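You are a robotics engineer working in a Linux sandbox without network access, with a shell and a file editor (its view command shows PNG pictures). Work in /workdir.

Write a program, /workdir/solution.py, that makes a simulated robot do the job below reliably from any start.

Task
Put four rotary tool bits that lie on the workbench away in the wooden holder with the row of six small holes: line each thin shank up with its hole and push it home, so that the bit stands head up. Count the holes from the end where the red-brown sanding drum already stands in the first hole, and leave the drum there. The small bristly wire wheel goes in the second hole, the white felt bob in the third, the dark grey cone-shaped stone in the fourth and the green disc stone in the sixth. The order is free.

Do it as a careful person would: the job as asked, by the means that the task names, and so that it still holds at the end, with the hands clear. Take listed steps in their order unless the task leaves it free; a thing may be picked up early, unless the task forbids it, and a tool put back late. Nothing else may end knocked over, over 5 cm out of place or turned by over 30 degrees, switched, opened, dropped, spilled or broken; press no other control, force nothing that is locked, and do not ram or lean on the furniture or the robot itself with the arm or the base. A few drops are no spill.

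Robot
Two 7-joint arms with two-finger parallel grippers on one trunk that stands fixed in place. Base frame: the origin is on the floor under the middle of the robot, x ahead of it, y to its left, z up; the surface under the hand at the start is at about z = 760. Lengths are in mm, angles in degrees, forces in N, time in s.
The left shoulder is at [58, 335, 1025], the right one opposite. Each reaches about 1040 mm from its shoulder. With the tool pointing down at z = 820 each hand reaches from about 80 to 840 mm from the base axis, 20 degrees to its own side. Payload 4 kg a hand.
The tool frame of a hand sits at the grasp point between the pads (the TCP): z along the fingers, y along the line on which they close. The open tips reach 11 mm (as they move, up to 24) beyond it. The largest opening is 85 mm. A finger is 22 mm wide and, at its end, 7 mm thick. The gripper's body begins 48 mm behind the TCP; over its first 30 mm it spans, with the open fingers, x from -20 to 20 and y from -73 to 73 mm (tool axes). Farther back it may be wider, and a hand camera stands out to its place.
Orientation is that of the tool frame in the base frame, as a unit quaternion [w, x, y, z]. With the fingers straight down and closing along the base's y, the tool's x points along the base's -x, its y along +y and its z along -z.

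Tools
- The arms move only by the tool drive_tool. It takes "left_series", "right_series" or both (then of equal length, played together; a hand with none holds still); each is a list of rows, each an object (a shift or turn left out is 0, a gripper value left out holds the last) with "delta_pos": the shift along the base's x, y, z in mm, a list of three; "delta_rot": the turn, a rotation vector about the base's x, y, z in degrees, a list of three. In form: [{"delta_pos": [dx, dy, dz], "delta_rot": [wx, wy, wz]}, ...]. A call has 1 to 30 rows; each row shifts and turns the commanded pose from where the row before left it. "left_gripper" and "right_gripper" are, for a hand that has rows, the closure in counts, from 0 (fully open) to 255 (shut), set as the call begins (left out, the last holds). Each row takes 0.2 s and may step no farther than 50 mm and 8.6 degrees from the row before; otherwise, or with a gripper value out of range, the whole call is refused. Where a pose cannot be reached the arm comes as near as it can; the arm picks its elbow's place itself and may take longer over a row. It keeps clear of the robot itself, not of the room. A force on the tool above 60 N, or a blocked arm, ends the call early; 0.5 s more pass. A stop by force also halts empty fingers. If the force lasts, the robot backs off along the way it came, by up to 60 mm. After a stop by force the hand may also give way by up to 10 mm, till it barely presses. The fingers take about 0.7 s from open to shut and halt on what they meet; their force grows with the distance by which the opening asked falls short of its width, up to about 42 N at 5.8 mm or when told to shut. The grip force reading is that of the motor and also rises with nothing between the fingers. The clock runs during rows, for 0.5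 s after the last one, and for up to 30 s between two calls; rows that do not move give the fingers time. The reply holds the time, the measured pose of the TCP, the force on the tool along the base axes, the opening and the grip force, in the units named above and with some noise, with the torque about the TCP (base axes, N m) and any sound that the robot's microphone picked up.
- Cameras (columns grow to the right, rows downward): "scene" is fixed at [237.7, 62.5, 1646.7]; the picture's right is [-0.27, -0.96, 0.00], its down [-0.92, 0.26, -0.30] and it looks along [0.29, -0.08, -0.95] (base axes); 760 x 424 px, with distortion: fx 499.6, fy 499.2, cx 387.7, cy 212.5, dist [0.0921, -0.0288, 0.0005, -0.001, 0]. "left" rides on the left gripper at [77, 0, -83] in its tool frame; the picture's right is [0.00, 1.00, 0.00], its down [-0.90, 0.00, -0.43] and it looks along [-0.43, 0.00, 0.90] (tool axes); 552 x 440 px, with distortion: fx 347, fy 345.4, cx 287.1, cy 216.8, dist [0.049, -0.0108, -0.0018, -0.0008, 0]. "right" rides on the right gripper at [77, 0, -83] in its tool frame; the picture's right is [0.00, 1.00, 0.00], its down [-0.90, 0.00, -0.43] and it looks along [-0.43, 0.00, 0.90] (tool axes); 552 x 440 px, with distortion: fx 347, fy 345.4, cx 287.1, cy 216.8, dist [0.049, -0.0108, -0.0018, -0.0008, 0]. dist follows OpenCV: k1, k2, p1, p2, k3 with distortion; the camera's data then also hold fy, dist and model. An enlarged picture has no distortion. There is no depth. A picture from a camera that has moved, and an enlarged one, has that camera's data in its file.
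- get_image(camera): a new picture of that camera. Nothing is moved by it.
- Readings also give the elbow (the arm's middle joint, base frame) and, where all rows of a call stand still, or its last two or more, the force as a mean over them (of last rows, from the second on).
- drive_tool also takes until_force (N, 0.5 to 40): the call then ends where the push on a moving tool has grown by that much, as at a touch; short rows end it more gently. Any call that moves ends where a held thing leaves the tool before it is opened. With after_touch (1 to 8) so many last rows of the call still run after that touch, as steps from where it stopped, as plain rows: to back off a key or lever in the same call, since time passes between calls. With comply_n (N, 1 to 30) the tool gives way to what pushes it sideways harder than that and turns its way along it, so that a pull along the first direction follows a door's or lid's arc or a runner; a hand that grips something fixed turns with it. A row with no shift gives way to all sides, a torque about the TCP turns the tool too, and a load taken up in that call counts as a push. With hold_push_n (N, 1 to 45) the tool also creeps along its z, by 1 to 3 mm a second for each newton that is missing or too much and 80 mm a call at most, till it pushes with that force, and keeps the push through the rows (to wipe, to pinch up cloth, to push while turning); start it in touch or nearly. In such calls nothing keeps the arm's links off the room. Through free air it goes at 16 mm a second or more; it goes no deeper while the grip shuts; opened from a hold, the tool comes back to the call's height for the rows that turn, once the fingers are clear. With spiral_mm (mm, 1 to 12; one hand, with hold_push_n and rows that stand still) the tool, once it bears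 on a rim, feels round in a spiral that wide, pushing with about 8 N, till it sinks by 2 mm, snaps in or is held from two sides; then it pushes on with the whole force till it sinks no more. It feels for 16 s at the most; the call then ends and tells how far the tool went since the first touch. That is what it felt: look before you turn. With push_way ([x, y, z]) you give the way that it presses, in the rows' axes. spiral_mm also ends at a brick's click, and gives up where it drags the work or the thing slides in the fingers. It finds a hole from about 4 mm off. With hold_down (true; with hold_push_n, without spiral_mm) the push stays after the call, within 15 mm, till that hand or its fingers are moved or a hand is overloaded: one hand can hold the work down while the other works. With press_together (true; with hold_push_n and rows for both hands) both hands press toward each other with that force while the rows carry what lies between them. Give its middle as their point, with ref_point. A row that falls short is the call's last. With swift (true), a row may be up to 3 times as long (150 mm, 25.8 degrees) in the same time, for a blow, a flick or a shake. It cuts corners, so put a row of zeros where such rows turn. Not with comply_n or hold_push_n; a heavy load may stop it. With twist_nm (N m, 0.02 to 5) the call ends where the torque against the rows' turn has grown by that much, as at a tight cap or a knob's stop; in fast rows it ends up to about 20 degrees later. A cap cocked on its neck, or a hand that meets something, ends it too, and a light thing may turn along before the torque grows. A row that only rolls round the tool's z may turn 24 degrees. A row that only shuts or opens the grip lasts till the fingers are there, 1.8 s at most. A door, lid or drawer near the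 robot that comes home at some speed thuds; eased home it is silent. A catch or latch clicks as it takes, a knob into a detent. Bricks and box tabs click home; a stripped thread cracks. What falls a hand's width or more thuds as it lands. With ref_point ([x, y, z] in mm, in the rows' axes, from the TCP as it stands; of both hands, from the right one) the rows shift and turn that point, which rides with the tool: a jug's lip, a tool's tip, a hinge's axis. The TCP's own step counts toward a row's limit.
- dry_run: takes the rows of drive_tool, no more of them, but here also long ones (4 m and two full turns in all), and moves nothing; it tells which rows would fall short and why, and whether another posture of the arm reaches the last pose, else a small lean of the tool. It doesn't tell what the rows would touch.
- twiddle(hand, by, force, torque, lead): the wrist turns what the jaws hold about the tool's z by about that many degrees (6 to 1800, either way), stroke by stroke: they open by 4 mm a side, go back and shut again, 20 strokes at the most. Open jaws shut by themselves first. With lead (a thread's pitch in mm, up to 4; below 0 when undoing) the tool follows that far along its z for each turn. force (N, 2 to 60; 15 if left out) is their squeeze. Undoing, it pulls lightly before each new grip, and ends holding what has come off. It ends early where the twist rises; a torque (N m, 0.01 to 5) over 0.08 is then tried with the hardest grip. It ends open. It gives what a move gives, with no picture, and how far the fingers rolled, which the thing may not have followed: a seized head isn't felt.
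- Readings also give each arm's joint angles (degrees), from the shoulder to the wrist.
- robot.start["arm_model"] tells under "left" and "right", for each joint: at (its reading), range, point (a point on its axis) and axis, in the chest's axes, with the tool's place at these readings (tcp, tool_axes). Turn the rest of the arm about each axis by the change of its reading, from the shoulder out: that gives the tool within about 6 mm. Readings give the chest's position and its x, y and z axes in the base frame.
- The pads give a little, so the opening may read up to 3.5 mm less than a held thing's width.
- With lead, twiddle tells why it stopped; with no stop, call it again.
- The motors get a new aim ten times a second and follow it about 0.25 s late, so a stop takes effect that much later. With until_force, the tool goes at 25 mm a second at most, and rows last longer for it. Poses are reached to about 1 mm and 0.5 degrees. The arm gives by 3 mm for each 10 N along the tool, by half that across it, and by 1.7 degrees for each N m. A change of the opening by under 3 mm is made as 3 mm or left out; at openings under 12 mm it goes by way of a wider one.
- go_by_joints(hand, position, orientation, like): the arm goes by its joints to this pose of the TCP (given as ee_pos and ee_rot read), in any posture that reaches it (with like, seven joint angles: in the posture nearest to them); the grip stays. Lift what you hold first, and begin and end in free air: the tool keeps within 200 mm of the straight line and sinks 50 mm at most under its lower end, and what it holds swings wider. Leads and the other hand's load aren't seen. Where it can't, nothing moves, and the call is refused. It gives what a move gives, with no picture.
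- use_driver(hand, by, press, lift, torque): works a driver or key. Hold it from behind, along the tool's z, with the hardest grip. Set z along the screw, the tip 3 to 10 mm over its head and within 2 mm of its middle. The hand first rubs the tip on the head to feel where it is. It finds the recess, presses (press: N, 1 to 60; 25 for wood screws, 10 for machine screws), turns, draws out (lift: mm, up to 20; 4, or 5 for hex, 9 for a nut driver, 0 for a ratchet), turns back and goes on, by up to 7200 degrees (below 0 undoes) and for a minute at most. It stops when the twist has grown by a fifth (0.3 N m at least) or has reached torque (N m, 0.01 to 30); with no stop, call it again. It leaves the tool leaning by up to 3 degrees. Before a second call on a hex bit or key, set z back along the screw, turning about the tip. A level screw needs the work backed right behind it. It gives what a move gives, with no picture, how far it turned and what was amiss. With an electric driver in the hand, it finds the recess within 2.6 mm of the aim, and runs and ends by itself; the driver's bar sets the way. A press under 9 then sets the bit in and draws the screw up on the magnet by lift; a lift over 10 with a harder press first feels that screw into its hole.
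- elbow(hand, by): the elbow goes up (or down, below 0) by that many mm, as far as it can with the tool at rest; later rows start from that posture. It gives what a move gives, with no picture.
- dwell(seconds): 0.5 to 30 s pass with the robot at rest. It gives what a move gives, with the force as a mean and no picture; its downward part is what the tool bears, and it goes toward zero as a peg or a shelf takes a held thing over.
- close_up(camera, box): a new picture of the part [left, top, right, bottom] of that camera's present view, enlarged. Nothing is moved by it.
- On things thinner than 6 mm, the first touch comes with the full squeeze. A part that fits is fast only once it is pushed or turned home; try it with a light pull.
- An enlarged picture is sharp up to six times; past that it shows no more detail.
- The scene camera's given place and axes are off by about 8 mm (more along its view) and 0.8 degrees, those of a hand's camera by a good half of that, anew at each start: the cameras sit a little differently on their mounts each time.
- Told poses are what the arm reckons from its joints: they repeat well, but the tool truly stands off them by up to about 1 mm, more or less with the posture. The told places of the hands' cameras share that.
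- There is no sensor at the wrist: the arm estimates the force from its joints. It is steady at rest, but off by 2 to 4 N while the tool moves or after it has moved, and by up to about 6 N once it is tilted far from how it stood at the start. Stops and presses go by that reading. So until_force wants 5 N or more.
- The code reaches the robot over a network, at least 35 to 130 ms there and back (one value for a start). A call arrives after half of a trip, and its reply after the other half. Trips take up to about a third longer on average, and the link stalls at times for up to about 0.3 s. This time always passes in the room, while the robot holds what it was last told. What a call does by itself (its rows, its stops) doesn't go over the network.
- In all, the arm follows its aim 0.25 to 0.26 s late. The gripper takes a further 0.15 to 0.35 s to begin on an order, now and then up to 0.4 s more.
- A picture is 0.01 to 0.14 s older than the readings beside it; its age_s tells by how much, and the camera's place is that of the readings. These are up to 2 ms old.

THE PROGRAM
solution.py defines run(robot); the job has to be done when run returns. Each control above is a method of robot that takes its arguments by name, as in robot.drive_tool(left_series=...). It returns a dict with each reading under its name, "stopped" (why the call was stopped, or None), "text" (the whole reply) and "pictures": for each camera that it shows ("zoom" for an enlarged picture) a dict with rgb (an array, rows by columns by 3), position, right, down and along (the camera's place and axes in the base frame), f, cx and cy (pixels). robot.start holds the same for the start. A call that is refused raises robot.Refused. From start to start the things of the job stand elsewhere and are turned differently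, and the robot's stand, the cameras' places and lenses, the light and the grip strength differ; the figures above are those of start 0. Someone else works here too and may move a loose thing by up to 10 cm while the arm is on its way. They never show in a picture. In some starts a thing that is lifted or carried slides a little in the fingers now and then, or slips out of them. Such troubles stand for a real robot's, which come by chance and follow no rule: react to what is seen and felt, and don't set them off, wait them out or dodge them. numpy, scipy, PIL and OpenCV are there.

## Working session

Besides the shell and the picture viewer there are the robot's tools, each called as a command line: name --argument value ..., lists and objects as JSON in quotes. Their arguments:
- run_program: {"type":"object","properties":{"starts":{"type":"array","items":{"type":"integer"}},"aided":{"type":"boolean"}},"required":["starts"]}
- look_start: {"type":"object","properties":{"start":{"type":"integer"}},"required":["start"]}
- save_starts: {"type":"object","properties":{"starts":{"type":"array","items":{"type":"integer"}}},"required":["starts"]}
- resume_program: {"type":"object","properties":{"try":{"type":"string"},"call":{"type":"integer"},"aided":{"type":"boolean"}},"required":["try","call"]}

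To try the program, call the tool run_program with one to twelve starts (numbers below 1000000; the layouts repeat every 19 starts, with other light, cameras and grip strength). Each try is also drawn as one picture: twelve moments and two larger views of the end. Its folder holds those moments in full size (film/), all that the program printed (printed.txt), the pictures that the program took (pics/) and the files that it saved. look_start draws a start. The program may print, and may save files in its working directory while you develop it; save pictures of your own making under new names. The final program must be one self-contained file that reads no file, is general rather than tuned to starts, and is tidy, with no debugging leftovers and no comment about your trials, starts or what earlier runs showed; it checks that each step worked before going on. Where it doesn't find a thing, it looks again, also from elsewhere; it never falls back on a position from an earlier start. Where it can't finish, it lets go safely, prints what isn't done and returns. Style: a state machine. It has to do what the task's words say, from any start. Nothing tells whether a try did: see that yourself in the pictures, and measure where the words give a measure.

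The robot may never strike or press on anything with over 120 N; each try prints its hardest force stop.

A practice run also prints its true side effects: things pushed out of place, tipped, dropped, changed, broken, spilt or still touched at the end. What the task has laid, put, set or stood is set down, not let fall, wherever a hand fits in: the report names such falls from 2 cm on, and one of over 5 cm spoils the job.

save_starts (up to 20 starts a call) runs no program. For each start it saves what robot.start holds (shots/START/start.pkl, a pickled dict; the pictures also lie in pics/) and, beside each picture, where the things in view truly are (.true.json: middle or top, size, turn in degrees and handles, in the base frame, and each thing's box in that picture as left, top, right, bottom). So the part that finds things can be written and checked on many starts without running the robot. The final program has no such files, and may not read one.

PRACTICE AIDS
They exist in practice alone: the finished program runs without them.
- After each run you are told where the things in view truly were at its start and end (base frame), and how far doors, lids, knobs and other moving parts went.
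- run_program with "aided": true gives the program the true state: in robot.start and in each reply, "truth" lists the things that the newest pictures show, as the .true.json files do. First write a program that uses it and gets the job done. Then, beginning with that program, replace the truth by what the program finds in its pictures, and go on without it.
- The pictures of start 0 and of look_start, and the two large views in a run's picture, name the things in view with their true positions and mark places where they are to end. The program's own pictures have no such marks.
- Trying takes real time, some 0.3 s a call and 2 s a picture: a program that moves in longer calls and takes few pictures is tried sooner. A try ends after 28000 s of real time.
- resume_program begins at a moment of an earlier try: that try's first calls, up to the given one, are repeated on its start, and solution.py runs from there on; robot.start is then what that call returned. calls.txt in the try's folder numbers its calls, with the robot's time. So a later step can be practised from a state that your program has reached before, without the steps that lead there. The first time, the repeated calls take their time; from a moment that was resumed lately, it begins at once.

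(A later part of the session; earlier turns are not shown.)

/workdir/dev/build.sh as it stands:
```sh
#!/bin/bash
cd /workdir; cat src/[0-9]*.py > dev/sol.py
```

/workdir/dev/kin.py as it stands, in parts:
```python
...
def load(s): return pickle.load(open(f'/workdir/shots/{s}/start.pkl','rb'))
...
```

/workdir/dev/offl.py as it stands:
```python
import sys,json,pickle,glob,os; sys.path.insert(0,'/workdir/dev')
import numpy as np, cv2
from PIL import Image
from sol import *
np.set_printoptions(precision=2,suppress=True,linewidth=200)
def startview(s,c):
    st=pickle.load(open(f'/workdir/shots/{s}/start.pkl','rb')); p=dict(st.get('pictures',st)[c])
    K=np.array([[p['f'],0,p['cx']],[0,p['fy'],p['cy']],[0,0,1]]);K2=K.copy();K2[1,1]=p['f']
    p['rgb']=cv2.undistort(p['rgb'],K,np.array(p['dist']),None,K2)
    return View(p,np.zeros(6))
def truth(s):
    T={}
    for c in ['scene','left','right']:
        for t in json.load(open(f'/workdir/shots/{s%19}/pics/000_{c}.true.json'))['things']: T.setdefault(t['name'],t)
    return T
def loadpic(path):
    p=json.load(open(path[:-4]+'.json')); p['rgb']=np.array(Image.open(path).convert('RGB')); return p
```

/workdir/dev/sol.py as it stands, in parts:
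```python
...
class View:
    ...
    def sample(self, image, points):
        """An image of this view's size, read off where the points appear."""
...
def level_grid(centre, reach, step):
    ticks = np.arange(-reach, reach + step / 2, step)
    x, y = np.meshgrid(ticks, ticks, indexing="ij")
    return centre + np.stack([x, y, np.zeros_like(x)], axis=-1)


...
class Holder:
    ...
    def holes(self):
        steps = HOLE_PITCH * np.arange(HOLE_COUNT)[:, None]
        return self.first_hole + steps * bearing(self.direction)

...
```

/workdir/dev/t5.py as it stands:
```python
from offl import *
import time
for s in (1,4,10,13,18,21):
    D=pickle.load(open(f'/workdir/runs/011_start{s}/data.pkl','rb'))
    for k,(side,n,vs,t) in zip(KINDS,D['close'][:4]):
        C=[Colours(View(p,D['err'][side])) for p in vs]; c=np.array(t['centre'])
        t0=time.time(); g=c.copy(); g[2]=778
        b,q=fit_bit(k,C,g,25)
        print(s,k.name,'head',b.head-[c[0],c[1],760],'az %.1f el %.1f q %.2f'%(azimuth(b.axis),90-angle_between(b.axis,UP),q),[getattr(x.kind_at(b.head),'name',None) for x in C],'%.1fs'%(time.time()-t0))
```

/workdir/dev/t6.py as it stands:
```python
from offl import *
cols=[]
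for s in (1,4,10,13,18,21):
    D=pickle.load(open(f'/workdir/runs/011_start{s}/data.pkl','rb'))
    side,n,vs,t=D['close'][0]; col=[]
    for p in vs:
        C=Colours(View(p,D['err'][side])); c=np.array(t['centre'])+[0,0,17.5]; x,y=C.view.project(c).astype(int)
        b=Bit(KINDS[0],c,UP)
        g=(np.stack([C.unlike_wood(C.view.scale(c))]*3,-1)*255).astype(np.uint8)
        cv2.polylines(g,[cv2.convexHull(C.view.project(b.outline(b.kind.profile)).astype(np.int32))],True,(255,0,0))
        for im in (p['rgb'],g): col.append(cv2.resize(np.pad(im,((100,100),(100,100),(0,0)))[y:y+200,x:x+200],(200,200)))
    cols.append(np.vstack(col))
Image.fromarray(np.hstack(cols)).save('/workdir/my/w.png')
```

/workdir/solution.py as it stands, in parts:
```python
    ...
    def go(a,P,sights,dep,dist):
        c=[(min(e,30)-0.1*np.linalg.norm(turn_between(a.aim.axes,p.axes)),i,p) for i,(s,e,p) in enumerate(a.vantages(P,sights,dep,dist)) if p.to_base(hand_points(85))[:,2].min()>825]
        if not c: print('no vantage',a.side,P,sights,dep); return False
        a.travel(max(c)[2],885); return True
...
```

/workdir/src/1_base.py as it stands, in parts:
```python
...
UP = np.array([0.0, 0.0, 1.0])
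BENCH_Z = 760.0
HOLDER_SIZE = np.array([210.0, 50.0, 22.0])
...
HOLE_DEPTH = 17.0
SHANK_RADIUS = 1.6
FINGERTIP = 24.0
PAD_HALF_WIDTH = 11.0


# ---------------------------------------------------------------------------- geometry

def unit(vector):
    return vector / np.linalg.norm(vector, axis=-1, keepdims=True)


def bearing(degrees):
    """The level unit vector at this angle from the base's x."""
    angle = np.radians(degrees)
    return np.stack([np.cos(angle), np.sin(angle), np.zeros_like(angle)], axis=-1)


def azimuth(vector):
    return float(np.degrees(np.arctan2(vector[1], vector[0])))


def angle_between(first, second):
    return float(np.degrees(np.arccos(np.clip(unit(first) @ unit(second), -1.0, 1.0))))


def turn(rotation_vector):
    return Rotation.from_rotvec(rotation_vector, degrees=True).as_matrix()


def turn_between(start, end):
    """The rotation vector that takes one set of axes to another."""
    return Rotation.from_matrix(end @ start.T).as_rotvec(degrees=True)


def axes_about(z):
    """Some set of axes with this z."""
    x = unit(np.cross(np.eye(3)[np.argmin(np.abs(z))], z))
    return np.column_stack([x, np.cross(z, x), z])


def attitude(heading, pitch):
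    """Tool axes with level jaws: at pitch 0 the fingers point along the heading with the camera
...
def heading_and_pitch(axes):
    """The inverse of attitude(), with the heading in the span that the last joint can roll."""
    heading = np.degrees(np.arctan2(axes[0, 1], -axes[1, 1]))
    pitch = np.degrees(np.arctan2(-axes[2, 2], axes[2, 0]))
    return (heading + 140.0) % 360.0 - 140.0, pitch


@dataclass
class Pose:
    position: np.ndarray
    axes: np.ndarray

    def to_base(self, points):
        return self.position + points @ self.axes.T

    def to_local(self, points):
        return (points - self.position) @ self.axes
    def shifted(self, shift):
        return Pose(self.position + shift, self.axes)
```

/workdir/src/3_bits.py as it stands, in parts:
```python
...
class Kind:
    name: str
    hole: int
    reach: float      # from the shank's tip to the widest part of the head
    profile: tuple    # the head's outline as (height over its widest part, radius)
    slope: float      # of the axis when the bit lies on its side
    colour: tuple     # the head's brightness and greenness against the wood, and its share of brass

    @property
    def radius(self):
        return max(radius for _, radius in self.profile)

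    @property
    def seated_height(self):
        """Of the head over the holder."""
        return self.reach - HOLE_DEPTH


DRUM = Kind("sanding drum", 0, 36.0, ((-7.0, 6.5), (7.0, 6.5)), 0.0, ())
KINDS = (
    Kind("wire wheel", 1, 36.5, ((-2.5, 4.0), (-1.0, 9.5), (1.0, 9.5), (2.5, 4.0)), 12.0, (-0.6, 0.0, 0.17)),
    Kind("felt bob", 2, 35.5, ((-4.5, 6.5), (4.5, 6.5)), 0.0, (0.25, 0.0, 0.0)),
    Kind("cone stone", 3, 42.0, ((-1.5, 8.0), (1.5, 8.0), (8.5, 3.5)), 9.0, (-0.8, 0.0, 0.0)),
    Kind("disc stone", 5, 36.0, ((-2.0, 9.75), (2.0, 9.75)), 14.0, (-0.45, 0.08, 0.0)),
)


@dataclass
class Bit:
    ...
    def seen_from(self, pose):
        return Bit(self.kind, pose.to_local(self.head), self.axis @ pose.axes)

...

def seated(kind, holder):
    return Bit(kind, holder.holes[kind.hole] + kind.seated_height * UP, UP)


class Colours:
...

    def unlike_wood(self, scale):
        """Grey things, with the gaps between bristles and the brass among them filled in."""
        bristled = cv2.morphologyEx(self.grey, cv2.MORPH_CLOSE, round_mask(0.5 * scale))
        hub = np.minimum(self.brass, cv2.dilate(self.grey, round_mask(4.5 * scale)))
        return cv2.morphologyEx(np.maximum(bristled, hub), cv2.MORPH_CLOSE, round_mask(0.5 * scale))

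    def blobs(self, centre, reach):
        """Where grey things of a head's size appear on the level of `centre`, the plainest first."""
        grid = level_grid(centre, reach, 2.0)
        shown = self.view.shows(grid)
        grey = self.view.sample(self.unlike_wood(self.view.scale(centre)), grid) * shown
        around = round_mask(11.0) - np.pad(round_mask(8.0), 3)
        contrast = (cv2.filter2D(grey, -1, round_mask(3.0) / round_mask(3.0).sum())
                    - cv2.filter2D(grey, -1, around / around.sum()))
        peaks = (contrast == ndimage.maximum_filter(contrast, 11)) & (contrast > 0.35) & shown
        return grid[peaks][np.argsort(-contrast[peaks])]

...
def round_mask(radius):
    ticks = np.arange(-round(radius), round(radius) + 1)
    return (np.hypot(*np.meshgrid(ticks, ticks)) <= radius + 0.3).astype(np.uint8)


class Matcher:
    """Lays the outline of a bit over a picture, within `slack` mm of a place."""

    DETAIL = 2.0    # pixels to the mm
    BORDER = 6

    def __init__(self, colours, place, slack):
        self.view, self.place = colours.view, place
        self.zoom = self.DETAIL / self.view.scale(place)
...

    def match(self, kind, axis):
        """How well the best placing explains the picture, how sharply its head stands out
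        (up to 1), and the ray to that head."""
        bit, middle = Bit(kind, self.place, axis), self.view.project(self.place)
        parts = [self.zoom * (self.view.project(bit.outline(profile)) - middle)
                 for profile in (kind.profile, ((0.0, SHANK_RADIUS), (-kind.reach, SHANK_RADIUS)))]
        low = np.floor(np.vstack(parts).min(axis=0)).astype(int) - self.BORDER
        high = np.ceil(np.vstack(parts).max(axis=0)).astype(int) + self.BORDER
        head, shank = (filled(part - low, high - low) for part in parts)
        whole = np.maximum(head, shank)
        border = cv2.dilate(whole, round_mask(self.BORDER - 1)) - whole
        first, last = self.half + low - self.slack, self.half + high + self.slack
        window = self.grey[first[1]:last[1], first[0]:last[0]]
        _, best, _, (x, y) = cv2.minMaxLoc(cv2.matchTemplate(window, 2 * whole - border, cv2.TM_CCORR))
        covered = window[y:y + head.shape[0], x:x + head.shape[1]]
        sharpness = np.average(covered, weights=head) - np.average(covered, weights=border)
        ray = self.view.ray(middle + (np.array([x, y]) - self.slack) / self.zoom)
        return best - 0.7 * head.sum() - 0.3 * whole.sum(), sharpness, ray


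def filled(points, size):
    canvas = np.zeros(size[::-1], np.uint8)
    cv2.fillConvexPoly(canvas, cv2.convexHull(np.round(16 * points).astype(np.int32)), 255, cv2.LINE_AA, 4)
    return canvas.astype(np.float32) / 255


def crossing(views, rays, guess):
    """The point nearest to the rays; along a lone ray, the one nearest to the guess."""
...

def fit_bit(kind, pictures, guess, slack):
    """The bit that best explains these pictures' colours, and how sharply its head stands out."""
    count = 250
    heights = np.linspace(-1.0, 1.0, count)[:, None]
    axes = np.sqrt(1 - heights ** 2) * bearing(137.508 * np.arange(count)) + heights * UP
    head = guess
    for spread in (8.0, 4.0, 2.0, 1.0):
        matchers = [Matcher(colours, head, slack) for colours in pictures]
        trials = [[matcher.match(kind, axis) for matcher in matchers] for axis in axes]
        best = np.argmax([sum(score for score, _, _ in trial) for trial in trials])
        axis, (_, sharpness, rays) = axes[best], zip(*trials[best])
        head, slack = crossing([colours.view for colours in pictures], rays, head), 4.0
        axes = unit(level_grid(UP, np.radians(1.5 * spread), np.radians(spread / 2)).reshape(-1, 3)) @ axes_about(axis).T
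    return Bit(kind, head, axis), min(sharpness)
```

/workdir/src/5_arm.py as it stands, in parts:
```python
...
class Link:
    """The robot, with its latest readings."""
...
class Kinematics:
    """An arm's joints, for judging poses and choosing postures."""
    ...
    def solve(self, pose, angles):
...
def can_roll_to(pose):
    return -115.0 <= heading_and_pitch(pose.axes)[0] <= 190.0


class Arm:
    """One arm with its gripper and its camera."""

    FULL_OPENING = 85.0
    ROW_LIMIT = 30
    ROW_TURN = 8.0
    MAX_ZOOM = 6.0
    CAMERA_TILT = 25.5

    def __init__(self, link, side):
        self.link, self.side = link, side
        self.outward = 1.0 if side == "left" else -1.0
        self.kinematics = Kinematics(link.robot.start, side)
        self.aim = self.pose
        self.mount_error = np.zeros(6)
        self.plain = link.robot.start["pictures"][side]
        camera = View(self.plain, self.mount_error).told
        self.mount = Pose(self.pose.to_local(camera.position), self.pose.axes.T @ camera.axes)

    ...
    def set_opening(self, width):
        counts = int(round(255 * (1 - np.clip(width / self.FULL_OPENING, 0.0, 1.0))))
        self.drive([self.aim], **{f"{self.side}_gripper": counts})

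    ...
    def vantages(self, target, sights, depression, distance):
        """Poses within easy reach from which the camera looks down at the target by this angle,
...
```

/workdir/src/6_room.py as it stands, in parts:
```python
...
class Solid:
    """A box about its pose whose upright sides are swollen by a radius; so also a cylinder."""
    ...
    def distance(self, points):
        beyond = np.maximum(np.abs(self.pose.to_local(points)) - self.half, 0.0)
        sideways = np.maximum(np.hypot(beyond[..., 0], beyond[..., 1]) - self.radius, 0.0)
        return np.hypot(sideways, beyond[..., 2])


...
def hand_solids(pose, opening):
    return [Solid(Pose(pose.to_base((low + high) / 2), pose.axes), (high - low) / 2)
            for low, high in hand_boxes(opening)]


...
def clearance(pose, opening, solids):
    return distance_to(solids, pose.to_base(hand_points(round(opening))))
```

View /workdir/my/w.png

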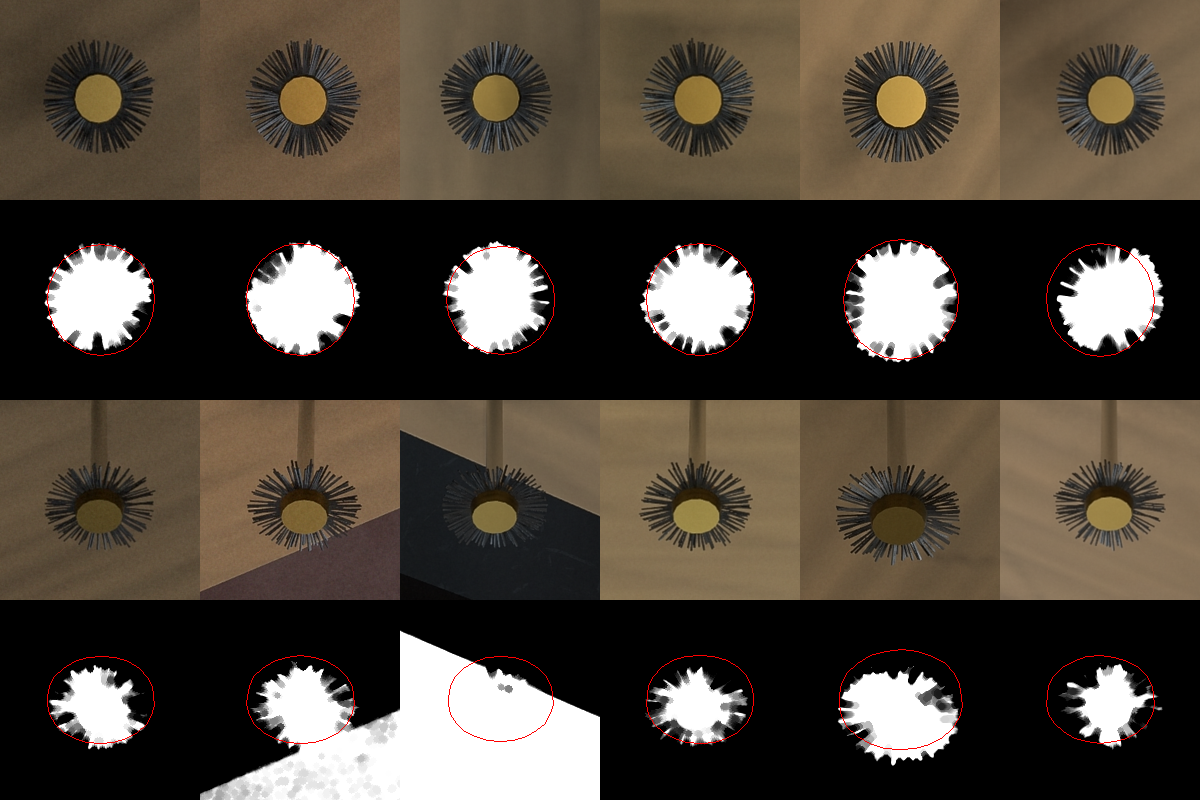

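```bash
cd /workdir && python - <<'E'
p='/workdir/src/3_bits.py'; s=open(p).read()
a=s.index("    def unlike_wood("); b=s.index("    def blobs(")
s=s[:a]+'''    def unlike_wood(self, scale):
        """Grey things and bristles, with the gaps and the brass among these filled in."""
        gap = round_mask(0.7 * scale)
        streaks = cv2.morphologyEx(self.tints[..., 0].copy(), cv2.MORPH_BLACKHAT, gap)
        bristles = np.clip((streaks - 0.08) / 0.08, 0.0, 1.0)
        hub = np.minimum(self.brass, cv2.dilate(self.grey, round_mask(4.5 * scale)))
        return cv2.morphologyEx(np.max([self.grey, bristles, hub], axis=0), cv2.MORPH_CLOSE, gap)

'''+s[b:]
s=s.replace("1, 36.5,","1, 37.0,").replace("(2.5, 4.0)), 12.0","(2.0, 4.0)), 12.0")
open(p,'w').write(s)
E
cd dev; bash build.sh; python t5.py | grep -v -e felt; python t6.py
```

```text
1 wire wheel head [ 1.01 -0.05 39.24] az 149.0 el 84.2 q 0.91 ['wire wheel', 'wire wheel'] 1.0s
1 cone stone head [17.67  0.3   8.86] az 0.1 el 7.0 q 0.86 ['cone stone', 'cone stone'] 1.1s
1 disc stone head [17.78  0.14  9.78] az 0.1 el 13.0 q 0.90 ['disc stone', 'disc stone'] 1.0s
4 wire wheel head [-0.01 -0.74 40.02] az 135.7 el -77.2 q 0.45 ['wire wheel', 'wire wheel'] 1.0s
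4 cone stone head [16.38 -1.19  8.13] az 0.1 el 8.0 q 0.85 ['cone stone', 'cone stone'] 1.0s
4 disc stone head [16.64 -1.5   9.12] az -0.9 el 13.0 q 0.88 ['disc stone', 'disc stone'] 1.0s
10 wire wheel head [-0.85  0.79 40.09] az -137.8 el -78.9 q 0.23 ['wire wheel', 'wire wheel'] 0.9s
10 cone stone head [17.33  0.39  5.9 ] az 0.1 el 8.0 q 0.85 ['cone stone', 'cone stone'] 1.1s
10 disc stone head [17.32  0.05  6.71] az 0.1 el 13.0 q 0.90 ['disc stone', 'disc stone'] 1.0s
13 wire wheel head [ 0.15  0.6  38.64] az 161.5 el 83.7 q 0.91 ['wire wheel', 'wire wheel'] 1.0s
13 cone stone head [17.59  0.41  8.17] az -0.9 el 8.0 q 0.86 ['cone stone', 'cone stone'] 1.0s
13 disc stone head [17.77  0.31  9.12] az 0.1 el 14.0 q 0.90 ['disc stone', 'disc stone'] 1.0s
18 wire wheel head [ 0.15  0.37 38.84] az 116.5 el 85.5 q 0.91 ['wire wheel', 'wire wheel'] 1.0s
18 cone stone head [17.11 -0.34  9.08] az 0.1 el 7.0 q 0.85 ['cone stone', 'cone stone'] 1.0s
18 disc stone head [17.14 -0.6   9.99] az 0.1 el 13.0 q 0.90 ['disc stone', 'disc stone'] 1.0s
21 wire wheel head [-0.66 -1.88 35.94] az -153.4 el 85.5 q 0.91 ['wire wheel', 'wire wheel'] 1.0s
21 cone stone head [14.39 -0.3   6.01] az 0.1 el 8.0 q 0.82 ['cone stone', 'cone stone'] 0.9s
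21 disc stone head [14.8  -0.31  8.22] az 2.2 el 13.0 q 0.90 ['disc stone', 'disc stone'] 0.8s
```

View /workdir/my/w.png

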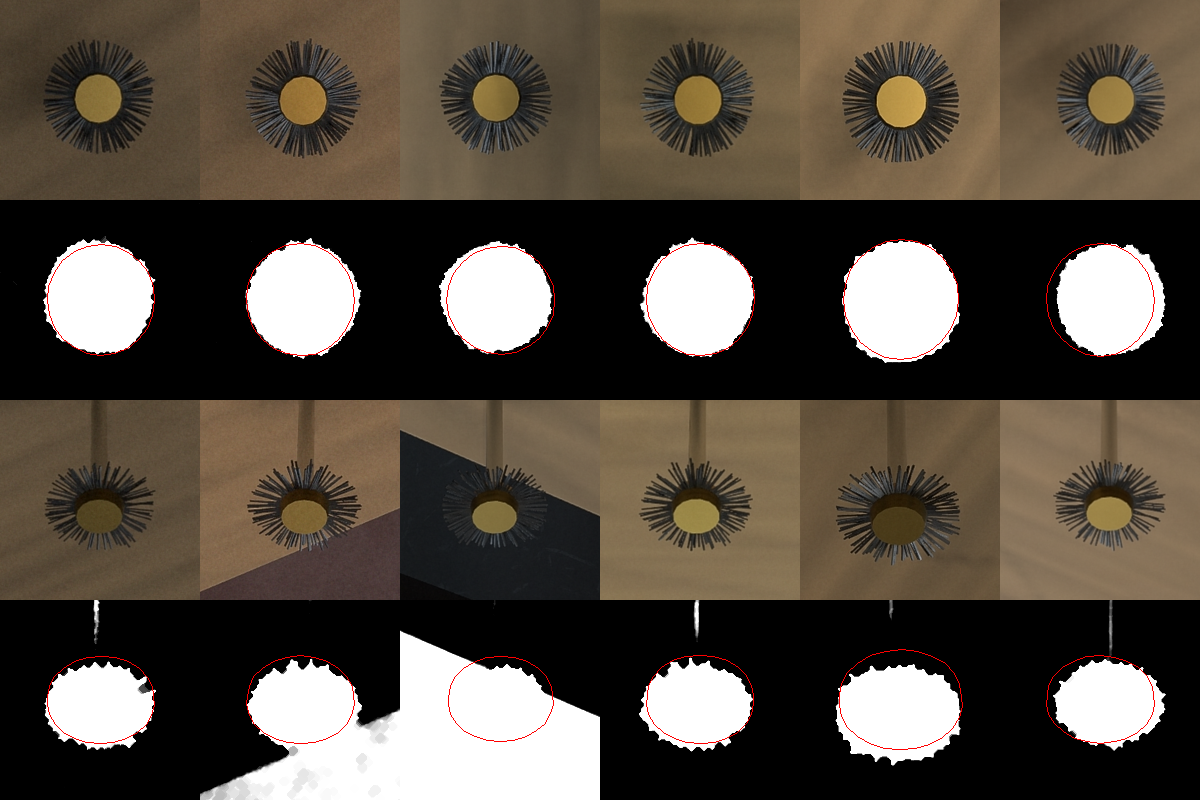

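```bash
cd /workdir && python - <<'E'
p='/workdir/src/3_bits.py'; s=open(p).read()
s=s.replace("1, 37.0, ((-2.5, 4.0), (-1.0, 9.5), (1.0, 9.5), (2.0, 4.0))","1, 37.5, ((-3.0, 4.0), (-1.0, 9.5), (1.0, 9.5), (1.5, 4.0))")
s=s.replace('''    @property
    def seated_height(self):''','''    @property
    def lying_height(self):
        """Of the head over the bench."""
        slope = np.radians(self.slope)
        return max(radius * np.cos(slope) - height * np.sin(slope) for height, radius in self.profile)

    @property
    def seated_height(self):''')
s=s.replace('''    @property
    def pose(self):
        return Pose(self.head, axes_about(self.axis))
''','''    @property
    def elevation(self):
        return 90.0 - angle_between(self.axis, UP)

    @property
    def pose(self):
        return Pose(self.head, axes_about(self.axis))

    def at_rest(self, bench_z):
        """The bit as it truly rests, if it was seen nearly standing, lying or on its head."""
        height, level = self.head[2] - bench_z, self.head * [1.0, 1.0, 0.0] + bench_z * UP
        if abs(self.elevation) > 60.0 and abs(height - self.kind.reach) < 4.0:
            return Bit(self.kind, level + self.kind.reach * UP, UP)
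        if abs(self.elevation) > 60.0 and height < self.kind.profile[-1][0] + 5.0:
            return Bit(self.kind, level + self.kind.profile[-1][0] * UP, -UP)
        if abs(self.elevation - self.kind.slope) < 14.0 and abs(height - self.kind.lying_height) < 4.0:
            return lying(self.kind, level, azimuth(self.axis))
        return self
''')
s=s.replace('''def seated(kind''','''def lying(kind, spot, direction):
    return Bit(kind, spot + kind.lying_height * UP, attitude(direction, -kind.slope)[:, 2])


def seated(kind''')
s=s.replace('''class Matcher:''','''@dataclass
class Match:
    score: float        # how much of the picture the outline explains
    sharpness: float    # how plainly the head stands out, up to 1
    shank: float        # the share of the shank that is seen
    ray: np.ndarray     # from the camera to the head


class Matcher:''')
a=s.index('    def match(self, kind, axis):'); b=s.index('        bit, middle = Bit(')
s=s[:a]+'    def match(self, kind, axis):\n'+s[b:]
a=s.index('        sharpness = np.average'); b=s.index('def filled(')
s=s[:a]+'''        return Match(score=best - 0.7 * head.sum() - 0.3 * whole.sum(),
                     sharpness=np.average(covered, weights=head) - np.average(covered, weights=border),
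                     shank=np.average(covered, weights=whole - head + 1e-6),
                     ray=self.view.ray(middle + (np.array([x, y]) - self.slack) / self.zoom))


'''+s[b:]
a=s.index('def fit_bit(')
s=s[:a]+'''def fit_bit(kind, pictures, guess, slack):
    """The bit that best explains these pictures' colours, and its match in each."""
    heights = np.linspace(-1.0, 1.0, 250)[:, None]
    axes = np.sqrt(1 - heights ** 2) * bearing(137.508 * np.arange(len(heights))) + heights * UP
    bit = Bit(kind, guess, UP)
    for step in np.radians([4.0, 2.0, 1.0, 0.5]):
        matchers = [Matcher(colours, bit.head, slack) for colours in pictures]
        axis, matches = max(((axis, [matcher.match(kind, axis) for matcher in matchers]) for axis in axes),
                            key=lambda trial: sum(match.score for match in trial[1]))
        head = crossing([colours.view for colours in pictures], [match.ray for match in matches], bit.head)
        bit, slack = Bit(kind, head, axis), 4.0
        axes = unit(level_grid(UP, 3 * step, step).reshape(-1, 3)) @ bit.pose.axes.T
    return bit, matches


def is_convincing(bit, matches):
    """A bare shank mirrors the wood unless it lies, so only then does it have to be seen."""
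    shank_seen = abs(bit.elevation) > 35.0 or max(match.shank for match in matches) > 0.35
    return shank_seen and min(match.sharpness for match in matches) > 0.55


# ---------------------------------------------------------------------------- shank and hole

def shank_plane(view, bit, stretch):
    """The normal of the plane through the camera and the shank, which is sought near that of `bit`
    over this stretch below the head; and how plainly both its edges are seen, up to 1."""
    step, reach, swing = 0.1, 9.0, 0.45
    across = unit(np.cross(bit.axis, bit.head - view.camera.position))
    depths = np.arange(*stretch, 0.25)
    offsets = np.arange(-reach - SHANK_RADIUS, reach + SHANK_RADIUS + step / 2, step)
    width = round(2 * SHANK_RADIUS / step)

    def point(depth, offset):
        return bit.head - depth[..., None] * bit.axis + offset[..., None] * across

    def evidence(slope):
        strip = view.sample(view.log, point(depths[:, None], offsets + slope * depths[:, None]))
        change = ndimage.gaussian_filter(strip, (6.0, 1.0, 0.0), order=(0, 1, 0)) / step
        edges = np.linalg.norm(change, axis=-1)
        edges = edges / (edges + 0.25)
        return np.sqrt(edges[:, :-width] * edges[:, width:]).mean(axis=0)

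    slopes = np.arange(-swing, swing, 0.01)
    table = ndimage.gaussian_filter(np.array([evidence(slope) for slope in slopes]), 0.7)
    row, column = np.unravel_index(table.argmax(), table.shape)
    peak = np.maximum(table - 0.9 * table.max(), 0.0)
    labels, _ = ndimage.label(peak)
    row, column = ndimage.center_of_mass(peak, labels, labels[row, column])
    ends = np.array(stretch)
    line = point(ends, column * step - reach + (row * 0.01 - swing) * ends) - view.camera.position
    return unit(np.cross(*line)), float(table.max())


def bit_over_hole(bit, hole, normals, misses):
    """The bit whose axis lies in two planes that pass the hole at these distances."""
    axis = unit(np.cross(*normals))
    axis *= np.sign(axis @ bit.axis)
    through = hole + np.linalg.solve(np.vstack([*normals, UP]), [*misses, 0.0])
    return Bit(bit.kind, through + axis * ((bit.head - through) @ axis), axis)
'''
open(p,'w').write(s)
E
cat >> src/6_room.py <<'E'


def bit_solids(bit):
    low, high = bit.kind.profile[0][0], bit.kind.profile[-1][0]
    return [Solid(bit.pose.shifted(bit.axis * (start + end) / 2), UP * (end - start) / 2, radius)
            for start, end, radius in ((low, high, bit.kind.radius), (-bit.kind.reach, low, SHANK_RADIUS))]


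def is_hidden(points, eye, solids):
    steps = np.arange(2.0, 130.0, 2.0)[:, None]
    rays = points[:, None] + steps * unit(eye - points)[:, None]
    return np.any([solid.distance(rays).min(axis=1) < SHANK_RADIUS for solid in solids], axis=0)


def open_stretch(bit, eye, solids):
    """From how far to how far below the head the eye sees the shank's lower end."""
    depths = np.arange(0.0, bit.kind.reach - 2.0)
    hidden = is_hidden(bit.head - depths[:, None] * bit.axis, eye, solids + bit_solids(bit)[:1])
    return depths[hidden].max(), depths[-1]


class Bench:
    """What is known of the things on the workbench."""

    def __init__(self):
        self.height = BENCH_Z
        self.holder = None
        self.filled = [DRUM]
        self.loose = {}

    @property
    def heads(self):
        return {kind.hole: kind.seated_height for kind in self.filled}

    def solids(self, but=None):
        """The holder and the bits."""
        solids = []
        bits = [bit for kind, bit in self.loose.items() if kind is not but]
        if self.holder is not None:
            middle = self.holder.middle - UP * HOLDER_SIZE[2] / 2
            solids.append(Solid(Pose(middle, turn(UP * self.holder.direction)), HOLDER_SIZE / 2))
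            bits += [seated(kind, self.holder) for kind in self.filled]
        return solids + [solid for bit in bits for solid in bit_solids(bit)]

    def headroom(self, pose, opening):
        """How far the hand's lowest part is over the bench."""
        return pose.to_base(hand_boxes_corners(opening))[:, 2].min() - self.height
E
sed -i 's/hand_boxes_corners(opening)/hand_points(round(opening))/' src/6_room.py
cat > src/7_plan.py <<'E'


# ---------------------------------------------------------------------------- plans

@dataclass
class Grip:
    arm: Arm
    pose: Pose      # where the bit is taken
    held: Bit       # the bit in the tool frame
    merit: float

    @property
    def opening(self):
        """Of the jaws while they come and go."""
        return 2 * self.held.kind.radius + 12.0


def holding(held, head, heading, elevation=90.0):
    """The tool's pose that puts a held bit's head here, its axis rising by this much along the heading."""
    axes = attitude(heading, np.degrees(np.arctan2(held.axis[0], held.axis[2])) - elevation)
    rest = Rotation.align_vectors(attitude(heading, -elevation)[:, 2], axes @ held.axis)[0].as_matrix()
    return Pose(head - rest @ axes @ held.head, rest @ axes)


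def grips(arms, bench, bit):
    """The ways to take a bit by its head, the best first."""
    if bit.elevation > 80.0:
        headings = np.arange(-90.0, 181.0, 30.0)
    else:
        headings = azimuth(bit.axis) + np.array([0.0, 180.0])
    others, found = bench.solids(but=bit.kind), []
    for heading in headings:
        for lean in (0.0, 10.0, 15.0, 20.0, 25.0, 30.0, -20.0):
            axes, sin, cos = attitude(heading, 90.0 + lean), np.sin(np.radians(abs(lean))), np.cos(np.radians(lean))
            spare = bit.head[2] - bench.height - BENCH_GAP - (PAD_HALF_WIDTH - 4.0) * sin
            offset = np.array([4.0 * np.sign(lean), 0.0, FINGERTIP - min(spare / cos, 7.0)])
            pose = Pose(bit.head - axes @ offset, axes)
            for arm in arms:
                grip = Grip(arm, pose, bit.seen_from(pose), 0.0)
                ease = min(arm.kinematics.ease(pose), arm.kinematics.ease(pose.shifted(UP * LIFT)))
                if ease > 4.0 and spare > 1.0 and can_roll_to(pose):
                    room = clearance(pose, grip.opening, others)
                    grip.merit = min(room, 10.0) + min(ease, 20.0) / 4 - abs(lean) / 10
                    found += [grip] * (room > 1.0)
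    return sorted(found, key=lambda grip: -grip.merit)


def seatings(bench, grip):
    """The headings at which a gripped bit can be pushed home, each with its merit, the best first."""
    goal, others, found = seated(grip.held.kind, bench.holder), bench.solids(but=grip.held.kind), []
    for aside in np.arange(-180.0, 180.0, 10.0):
        heading = bench.holder.direction + 180.0 + aside
        pose = holding(grip.held, goal.head, heading)
        ease = min(grip.arm.kinematics.ease(pose), grip.arm.kinematics.ease(pose.shifted(UP * LIFT)))
        if ease > 6.0 and can_roll_to(pose) and bench.headroom(pose, grip.opening) > 15.0:
            room = clearance(pose, grip.opening, others)
            if room > 1.0:
                found.append((heading, 2 * min(room, 3.0) + min(ease, 20.0) / 4 - abs(aside) / 30))
    return sorted(found, key=lambda seating: -seating[1])


def side_views(watcher, bench, grip, heading):
    """Two poses from which the other arm sees the shank over its hole, or None."""
    home = seated(grip.held.kind, bench.holder)
    bit = Bit(home.kind, home.head + UP * (HOLE_DEPTH + HOVER), UP)
    hole = bench.holder.holes[home.kind.hole]
    hand = hand_solids(holding(grip.held, bit.head, heading), 2 * home.kind.radius)
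    hands = hand + hand_solids(holding(grip.held, home.head, heading), grip.opening)
    things, views = bench.solids(but=home.kind), []
    for sight, ease, pose in watcher.vantages(hole + 15.0 * UP, np.arange(-180.0, 180.0, 5.0), 24.0, 220.0):
        eye = pose.to_base(watcher.mount.position)
        if (bench.headroom(pose, FULL_OPENING) < 60.0 or is_hidden(hole[None] + 4.0 * UP, eye, things + hand)[0]
                or abs(np.sin(np.radians(sight - bench.holder.direction))) < 0.45):
            continue
        start, end = open_stretch(bit, eye, things + hand)
        room = min(clearance(step, FULL_OPENING, hands + things)
                   for step in (pose, pose.shifted(watcher.aside / 2), pose.shifted(watcher.aside)))
        if end - start >= 14.0 and room > 15.0:
            views.append((sight, pose, min(end - start, 24.0) + min(ease, 20.0) / 2 + min(room, 35.0) / 4))
    pairs = [(min(first[2], second[2]) + min(second[0] - first[0], 55.0) / 3, [first[1], second[1]])
             for first, second in permutations(views, 2)
             if 30.0 <= second[0] - first[0] <= 60.0
             and np.linalg.norm(turn_between(first[1].axes, second[1].axes)) < 70.0]
    return max(pairs, key=lambda pair: pair[0])[1] if pairs else None


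def seating_plan(arms, bench, options):
    """The best of these grips with a heading at the hole and the views that go with it, or None."""
    plans = [(grip.merit + merit, grip, heading) for grip in options for heading, merit in seatings(bench, grip)[:5]]
    for _, grip, heading in sorted(plans, key=lambda plan: -plan[0])[:30]:
        views = side_views(other(arms, grip.arm), bench, grip, heading)
        if views is not None:
            return grip, heading, views
    return None


def other(arms, arm):
    return arms[1 - arms.index(arm)]
E
python - <<'E'
p='/workdir/src/1_base.py'; s=open(p).read()
s=s.replace("PAD_HALF_WIDTH = 11.0\n","""PAD_HALF_WIDTH = 11.0
FULL_OPENING = 85.0

BENCH_GAP = 1.0     # under the fingertips as they take a lying bit
HOVER = 9.0         # of a shank's tip over its hole while it is lined up
LIFT = 80.0         # from where a bit is taken or left to where the hand moves on
TRAVEL_Z = BENCH_Z + 125.0
""")
open(p,'w').write(s)
p='/workdir/src/5_arm.py'; s=open(p).read()
s=s.replace("    FULL_OPENING = 85.0\n","").replace("self.FULL_OPENING","FULL_OPENING")
s=s.replace("        self.kinematics = Kinematics(link","        self.aside = np.array([0.0, 120.0 * self.outward, 60.0])\n        self.kinematics = Kinematics(link")
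open(p,'w').write(s)
E
cd dev; bash build.sh; cat > t7.py <<'E'
from offl import *
import time
class R: pass
def setup(s):
    st=pickle.load(open(f'/workdir/shots/{s}/start.pkl','rb')); r=R(); r.start=st
    L=Link(r); arms=[Arm(L,k) for k in('left','right')]; T=truth(s); hx,hy,_=T['bit holder']['centre']
    B=Bench(); B.holder=Holder(np.array([hx,hy+80,782.]),-90.)
    W,F,C,D=KINDS
    B.loose={W:Bit(W,np.array(T['wire brush wheel']['centre'][:2]+[797.5]),UP),F:lying(F,np.array([hx-120,hy+4,760.]),-90),C:lying(C,np.array([hx-68,hy-100,760.]),0),D:lying(D,np.array([hx-25,hy-220,760.]),0)}
    return arms,B
if __name__=='__main__':
  for s in (0,3,10,18,15):
    arms,B=setup(s)
    for k in KINDS:
        t0=time.time(); G=grips(arms,B,B.loose[k]); P=seating_plan(arms,B,G[:12])
        if P is None: print(s,k.name,'NO PLAN',len(G)); 
        else:
            g,h,V=P; w=other(arms,g.arm); home=holding(g.held,seated(k,B.holder).head,h)
            print(s,k.name,g.arm.side,np.round(heading_and_pitch(g.pose.axes)),g.held.head,'ins',np.round(heading_and_pitch(home.axes)),'room %.1f'%clearance(home,g.opening,B.solids(k)),[(np.round(heading_and_pitch(v.axes)).tolist(),round(w.kinematics.ease(v)),round(w.kinematics.ease(v.shifted(w.aside)))) for v in V],'%.1fs'%(time.time()-t0))
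        del B.loose[k]; B.filled.append(k)
E
python t7.py
```

```text
Traceback (most recent call last):
  File "/workdir/dev/t7.py", line 15, in <module>
    t0=time.time(); G=grips(arms,B,B.loose[k]); P=seating_plan(arms,B,G[:12])
                      ~~~~~^^^^^^^^^^^^^^^^^^^
  File "/workdir/dev/sol.py", line 921, in grips
    found += [grip] * (room > 1.0)
             ~~~~~~~^~~~~~~~~~~~~~
TypeError: can't multiply sequence by non-int of type 'numpy.bool'
```

```bash
cd /workdir && python - <<'E'
p='/workdir/src/7_plan.py'; s=open(p).read()
s=s.replace("                    found += [grip] * (room > 1.0)\n","                    if room > 1.0:\n                        found.append(grip)\n")
open(p,'w').write(s)
E
cd dev; bash build.sh; python t7.py; wc -l sol.py
```

```text
0 wire wheel NO PLAN 139
0 felt bob NO PLAN 24
0 cone stone right [  0. 100.] [ 4.    0.   17.99] ins [90. 19.] room 8.9 [([60.0, 120.0], 9, -2), ([120.0, 146.0], 32, 40)] 0.6s
0 disc stone right [  0. 100.] [ 4.  0. 17.] ins [90. 24.] room 2.6 [([120.0, 146.0], 32, 36), ([150.0, 130.0], 26, 22)] 0.6s
3 wire wheel NO PLAN 75
3 felt bob NO PLAN 27
3 cone stone right [  0. 100.] [ 4.    0.   17.99] ins [90. 19.] room 8.9 [([60.0, 130.0], 23, 9), ([120.0, 146.0], 23, 32)] 0.6s
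3 disc stone right [  0. 100.] [ 4.  0. 17.] ins [90. 24.] room 2.6 [([60.0, 130.0], 23, 14), ([120.0, 146.0], 22, 27)] 0.6s
10 wire wheel NO PLAN 113
10 felt bob NO PLAN 28
10 cone stone right [  0. 100.] [ 4.    0.   17.99] ins [90. 19.] room 8.9 [([60.0, 146.0], 21, 8), ([120.0, 130.0], 20, 24)] 0.7s
10 disc stone right [  0. 100.] [ 4.  0. 17.] ins [90. 24.] room 2.6 [([60.0, 146.0], 24, 13), ([120.0, 130.0], 22, 22)] 0.6s
18 wire wheel NO PLAN 69
18 felt bob NO PLAN 28
18 cone stone right [  0. 100.] [ 4.    0.   17.99] ins [90. 19.] room 8.9 [([60.0, 130.0], 31, 18), ([120.0, 130.0], 19, 26)] 0.6s
18 disc stone right [  0. 100.] [ 4.  0. 17.] ins [90. 24.] room 2.6 [([60.0, 146.0], 21, 9), ([120.0, 130.0], 20, 23)] 0.7s
15 wire wheel NO PLAN 76
15 felt bob NO PLAN 28
15 cone stone right [  0. 100.] [ 4.    0.   17.99] ins [90. 19.] room 8.9 [([120.0, 146.0], 32, 35), ([155.0, 130.0], 29, 22)] 0.6s
15 disc stone right [  0. 100.] [ 4.  0. 17.] ins [90. 24.] room 2.6 [([120.0, 146.0], 34, 34), ([150.0, 146.0], 25, 16)] 0.6s
976 sol.py
```

```bash
cd /workdir/dev && cat > t8.py <<'E'
from t7 import *
arms,B=setup(3); k=KINDS[0]
G=grips(arms,B,B.loose[k]); g=G[0]; print(g.arm.side,heading_and_pitch(g.pose.axes),g.held,g.merit); S=seatings(B,g); print(np.array(S))
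heading=90; watcher=other(arms,g.arm); bench=B; grip=g
home = seated(grip.held.kind, bench.holder)
bit = Bit(home.kind, home.head + UP * (HOLE_DEPTH + HOVER), UP)
hole = bench.holder.holes[home.kind.hole]
hand = hand_solids(holding(grip.held, bit.head, heading), 2 * home.kind.radius)
hands = hand + hand_solids(holding(grip.held, home.head, heading), grip.opening)
things=bench.solids(but=home.kind)
for sight, ease, pose in watcher.vantages(hole + 15.0 * UP, np.arange(-180.0, 180.0, 10.0), 24.0, 220.0):
    eye = pose.to_base(watcher.mount.position)
    if bench.headroom(pose,85)<60: continue
    print(sight,np.round(heading_and_pitch(pose.axes)),'ease %.0f head %.0f'%(ease,bench.headroom(pose,85)),is_hidden(hole[None] + 4.0 * UP, eye, things + hand)[0],open_stretch(bit, eye, things + hand),'%.0f'%clearance(pose,85,hands+things))
E
python t8.py
```

```text
left (np.float64(-30.0), np.float64(100.0)) Bit(kind=Kind(name='wire wheel', hole=1, reach=37.5, profile=((-3.0, 4.0), (-1.0, 9.5), (1.0, 9.5), (1.5, 4.0)), slope=12.0, colour=(-0.6, 0.0, 0.17)), head=array([ 4., -0., 17.]), axis=array([-0.17,  0.  , -0.98])) 14.0
[[ 90.    11.  ]
 [ 80.    10.67]
 [100.    10.67]
 [ 70.    10.33]
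 [110.    10.33]
 [ 60.    10.  ]
 [120.    10.  ]
 [ 50.     9.67]
 [130.     9.67]
 [ 40.     9.33]
 [140.     9.33]
 [ 30.     6.3 ]
 [150.     6.3 ]
 [-60.     6.  ]
 [-70.     5.67]
 [250.     5.67]
 [-80.     5.33]
 [260.     5.33]
 [-90.     5.  ]
 [-50.     4.47]]
-30.0 [150. 146.] ease 17 head 103 False (np.float64(14.0), np.float64(35.0)) 12
-30.0 [150. 130.] ease 20 head 98 False (np.float64(14.0), np.float64(35.0)) 12
-30.0 [150. 120.] ease 20 head 77 False (np.float64(14.0), np.float64(35.0)) 7
-20.0 [160. 146.] ease 40 head 103 False (np.float64(15.0), np.float64(35.0)) 12
-20.0 [160. 130.] ease 39 head 98 False (np.float64(15.0), np.float64(35.0)) 11
-20.0 [160. 120.] ease 37 head 77 False (np.float64(15.0), np.float64(35.0)) 7
-10.0 [170. 146.] ease 55 head 103 False (np.float64(15.0), np.float64(35.0)) 19
-10.0 [170. 130.] ease 53 head 98 False (np.float64(15.0), np.float64(35.0)) 18
-10.0 [170. 120.] ease 49 head 77 False (np.float64(15.0), np.float64(35.0)) 8
0.0 [180. 146.] ease 54 head 103 False (np.float64(14.0), np.float64(35.0)) 8
0.0 [180. 130.] ease 60 head 98 False (np.float64(14.0), np.float64(35.0)) 14
0.0 [180. 120.] ease 60 head 77 False (np.float64(14.0), np.float64(35.0)) 9
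10.0 [190. 146.] ease 43 head 103 False (np.float64(14.0), np.float64(35.0)) 7
10.0 [190. 130.] ease 50 head 98 False (np.float64(14.0), np.float64(35.0)) 7
10.0 [190. 120.] ease 57 head 77 False (np.float64(14.0), np.float64(35.0)) 10
70.0 [-110.  146.] ease 38 head 103 False (np.float64(7.0), np.float64(35.0)) 40
70.0 [-110.  130.] ease 47 head 98 False (np.float64(7.0), np.float64(35.0)) 40
70.0 [-110.  120.] ease 54 head 77 False (np.float64(7.0), np.float64(35.0)) 37
80.0 [-100.  146.] ease 48 head 103 False (np.float64(7.0), np.float64(35.0)) 38
80.0 [-100.  130.] ease 55 head 98 False (np.float64(7.0), np.float64(35.0)) 51
80.0 [-100.  120.] ease 61 head 77 False (np.float64(7.0), np.float64(35.0)) 38
90.0 [-90. 146.] ease 60 head 103 False (np.float64(7.0), np.float64(35.0)) 38
90.0 [-90. 130.] ease 59 head 98 False (np.float64(7.0), np.float64(35.0)) 51
90.0 [-90. 120.] ease 55 head 77 False (np.float64(7.0), np.float64(35.0)) 41
100.0 [-80. 146.] ease 49 head 103 False (np.float64(7.0), np.float64(35.0)) 38
100.0 [-80. 130.] ease 46 head 98 False (np.float64(7.0), np.float64(35.0)) 51
100.0 [-80. 120.] ease 43 head 77 False (np.float64(7.0), np.float64(35.0)) 38
110.0 [-70. 146.] ease 29 head 103 False (np.float64(7.0), np.float64(35.0)) 40
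110.0 [-70. 130.] ease 30 head 98 False (np.float64(7.0), np.float64(35.0)) 40
110.0 [-70. 120.] ease 29 head 77 False (np.float64(7.0), np.float64(35.0)) 37
120.0 [-60. 120.] ease 8 head 77 False (np.float64(12.0), np.float64(35.0)) 37
```

```bash
cd /workdir && python - <<'E'
p='/workdir/src/7_plan.py'; s=open(p).read()
s=s.replace("24.0, 220.0)","24.0, 240.0)")
s=s.replace('''        if (bench.headroom(pose, FULL_OPENING) < 60.0 or is_hidden(hole[None] + 4.0 * UP, eye, things + hand)[0]
                or abs(np.sin(np.radians(sight - bench.holder.direction))) < 0.45):''','''        if (bench.headroom(pose, FULL_OPENING) < 60.0 or watcher.kinematics.ease(pose.shifted(watcher.aside)) < 3.0
                or abs(np.sin(np.radians(sight - bench.holder.direction))) < 0.45
                or is_hidden(hole[None] + 4.0 * UP, eye, things + hand)[0]):''')
s=s.replace('''    plans = [(grip.merit + merit, grip, heading) for grip in options for heading, merit in seatings(bench, grip)[:5]]
''','''    distinct = {(grip.arm, *np.round(grip.held.axis, 1)): grip for grip in reversed(options)}.values()
    plans = [(grip.merit + merit, grip, heading) for grip in distinct for heading, merit in seatings(bench, grip)[:5]]
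''')
open(p,'w').write(s)
E
cd dev; bash build.sh; sed -i 's/G\[:12\]/G/; s/for s in (0,3,10,18,15)/for s in range(19)/' t7.py; python t7.py | sed 's/  */ /g' | awk '/wire/ || $1==0 || $1==10 || $1==15 || $1==18 || /NO/'
```

```text
0 wire wheel left [-90. 90.] [-0. 0. 17.] ins [110. 90.] room 13.1 [([160.0, 146.0], 34, 51), ([190.0, 146.0], 45, 28)] 1.6s
0 felt bob right [-90. 115.] [ 4. -0. 21.2] ins [90. 25.] room 3.7 [([120.0, 146.0], 32, 43), ([170.0, 120.0], 25, 22)] 0.7s
0 cone stone right [ 0. 100.] [ 4. 0. 17.99] ins [90. 19.] room 8.9 [([120.0, 146.0], 31, 40), ([155.0, 120.0], 26, 25)] 0.7s
0 disc stone right [ 0. 100.] [ 4. 0. 17.] ins [90. 24.] room 2.6 [([120.0, 146.0], 30, 36), ([150.0, 130.0], 23, 20)] 0.6s
1 wire wheel left [-90. 90.] [-0. 0. 17.] ins [110. 90.] room 13.1 [([160.0, 146.0], 51, 39), ([190.0, 146.0], 23, 9)] 2.3s
2 wire wheel left [-90. 90.] [ 0. 0. 17.] ins [110. 90.] room 13.1 [([160.0, 146.0], 48, 52), ([190.0, 146.0], 36, 21)] 1.8s
3 wire wheel left [120. 70.] [-4. 0. 17.] ins [90. 70.] room 11.8 [([160.0, 146.0], 40, 49), ([190.0, 120.0], 55, 38)] 3.0s
4 wire wheel right [-90. 90.] [-0. 0. 17.] ins [90. 90.] room 13.7 [([140.0, 120.0], 22, 23), ([185.0, 120.0], 33, 23)] 0.8s
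5 wire wheel left [-90. 90.] [-0. 0. 17.] ins [110. 90.] room 13.1 [([160.0, 146.0], 40, 49), ([190.0, 146.0], 41, 23)] 1.6s
6 wire wheel left [-90. 70.] [-4. 0. 17.] ins [90. 70.] room 11.8 [([160.0, 146.0], 46, 48), ([190.0, 120.0], 46, 32)] 4.9s
7 wire wheel left [-90. 90.] [-0. 0. 17.] ins [110. 90.] room 13.1 [([160.0, 146.0], 46, 48), ([190.0, 146.0], 32, 15)] 2.0s
8 wire wheel left [-90. 90.] [-0. 0. 17.] ins [110. 90.] room 13.1 [([160.0, 146.0], 40, 48), ([190.0, 146.0], 41, 23)] 1.6s
9 wire wheel right [-90. 90.] [-0. 0. 17.] ins [90. 90.] room 13.7 [([140.0, 120.0], 11, 16), ([185.0, 120.0], 20, 12)] 0.8s
10 wire wheel right [-90. 90.] [-0. 0. 17.] ins [90. 90.] room 13.7 [([140.0, 120.0], 11, 15), ([185.0, 120.0], 21, 12)] 0.7s
10 felt bob right [-90. 115.] [ 4. -0. 21.2] ins [90. 25.] room 3.7 [([60.0, 130.0], 30, 16), ([120.0, 120.0], 23, 28)] 0.7s
10 cone stone right [ 0. 100.] [ 4. 0. 17.99] ins [90. 19.] room 8.9 [([60.0, 130.0], 31, 19), ([120.0, 120.0], 24, 27)] 0.7s
10 disc stone right [ 0. 100.] [ 4. 0. 17.] ins [90. 24.] room 2.6 [([60.0, 146.0], 22, 10), ([120.0, 130.0], 20, 22)] 0.7s
11 wire wheel right [-90. 70.] [-4. 0. 17.] ins [90. 70.] room 11.8 [([60.0, 120.0], 28, 13), ([120.0, 146.0], 25, 38)] 4.3s
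12 wire wheel left [-90. 90.] [-0. 0. 17.] ins [110. 90.] room 13.1 [([160.0, 146.0], 53, 43), ([190.0, 146.0], 28, 15)] 2.0s
13 wire wheel left [-90. 90.] [-0. 0. 17.] ins [110. 90.] room 13.1 [([160.0, 146.0], 46, 48), ([190.0, 146.0], 32, 15)] 2.1s
14 wire wheel right [ 0. 70.] [-4. 0. 17.] ins [90. 70.] room 11.8 [([120.0, 146.0], 31, 41), ([175.0, 120.0], 29, 23)] 4.7s
15 wire wheel left [-90. 90.] [-0. 0. 17.] ins [110. 90.] room 13.1 [([160.0, 146.0], 52, 43), ([190.0, 146.0], 28, 15)] 1.9s
15 felt bob right [-90. 115.] [ 4. -0. 21.2] ins [90. 25.] room 3.7 [([120.0, 146.0], 30, 35), ([170.0, 130.0], 28, 19)] 0.8s
15 cone stone right [ 0. 100.] [ 4. 0. 17.99] ins [90. 19.] room 8.9 [([120.0, 146.0], 30, 34), ([155.0, 130.0], 26, 20)] 0.6s
15 disc stone right [ 0. 100.] [ 4. 0. 17.] ins [90. 24.] room 2.6 [([120.0, 146.0], 32, 32), ([150.0, 146.0], 21, 13)] 0.6s
16 wire wheel right [-90. 100.] [ 4. 0. 17.] ins [120. 100.] room 12.6 [([60.0, 130.0], 28, 14), ([120.0, 146.0], 14, 25)] 6.2s
17 wire wheel right [-90. 90.] [-0. 0. 17.] ins [90. 90.] room 13.7 [([140.0, 120.0], 10, 18), ([185.0, 120.0], 14, 8)] 4.2s
18 wire wheel left [-90. 90.] [-0. 0. 17.] ins [110. 90.] room 13.1 [([160.0, 146.0], 39, 46), ([190.0, 146.0], 37, 19)] 1.8s
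18 felt bob right [-90. 115.] [ 4. -0. 21.2] ins [90. 25.] room 3.7 [([60.0, 130.0], 27, 12), ([120.0, 120.0], 22, 31)] 0.6s
18 cone stone right [ 0. 100.] [ 4. 0. 17.99] ins [90. 19.] room 8.9 [([60.0, 130.0], 29, 15), ([120.0, 120.0], 23, 29)] 0.6s
18 disc stone right [ 0. 100.] [ 4. 0. 17.] ins [90. 24.] room 2.6 [([60.0, 130.0], 31, 19), ([120.0, 120.0], 24, 27)] 0.7s
```

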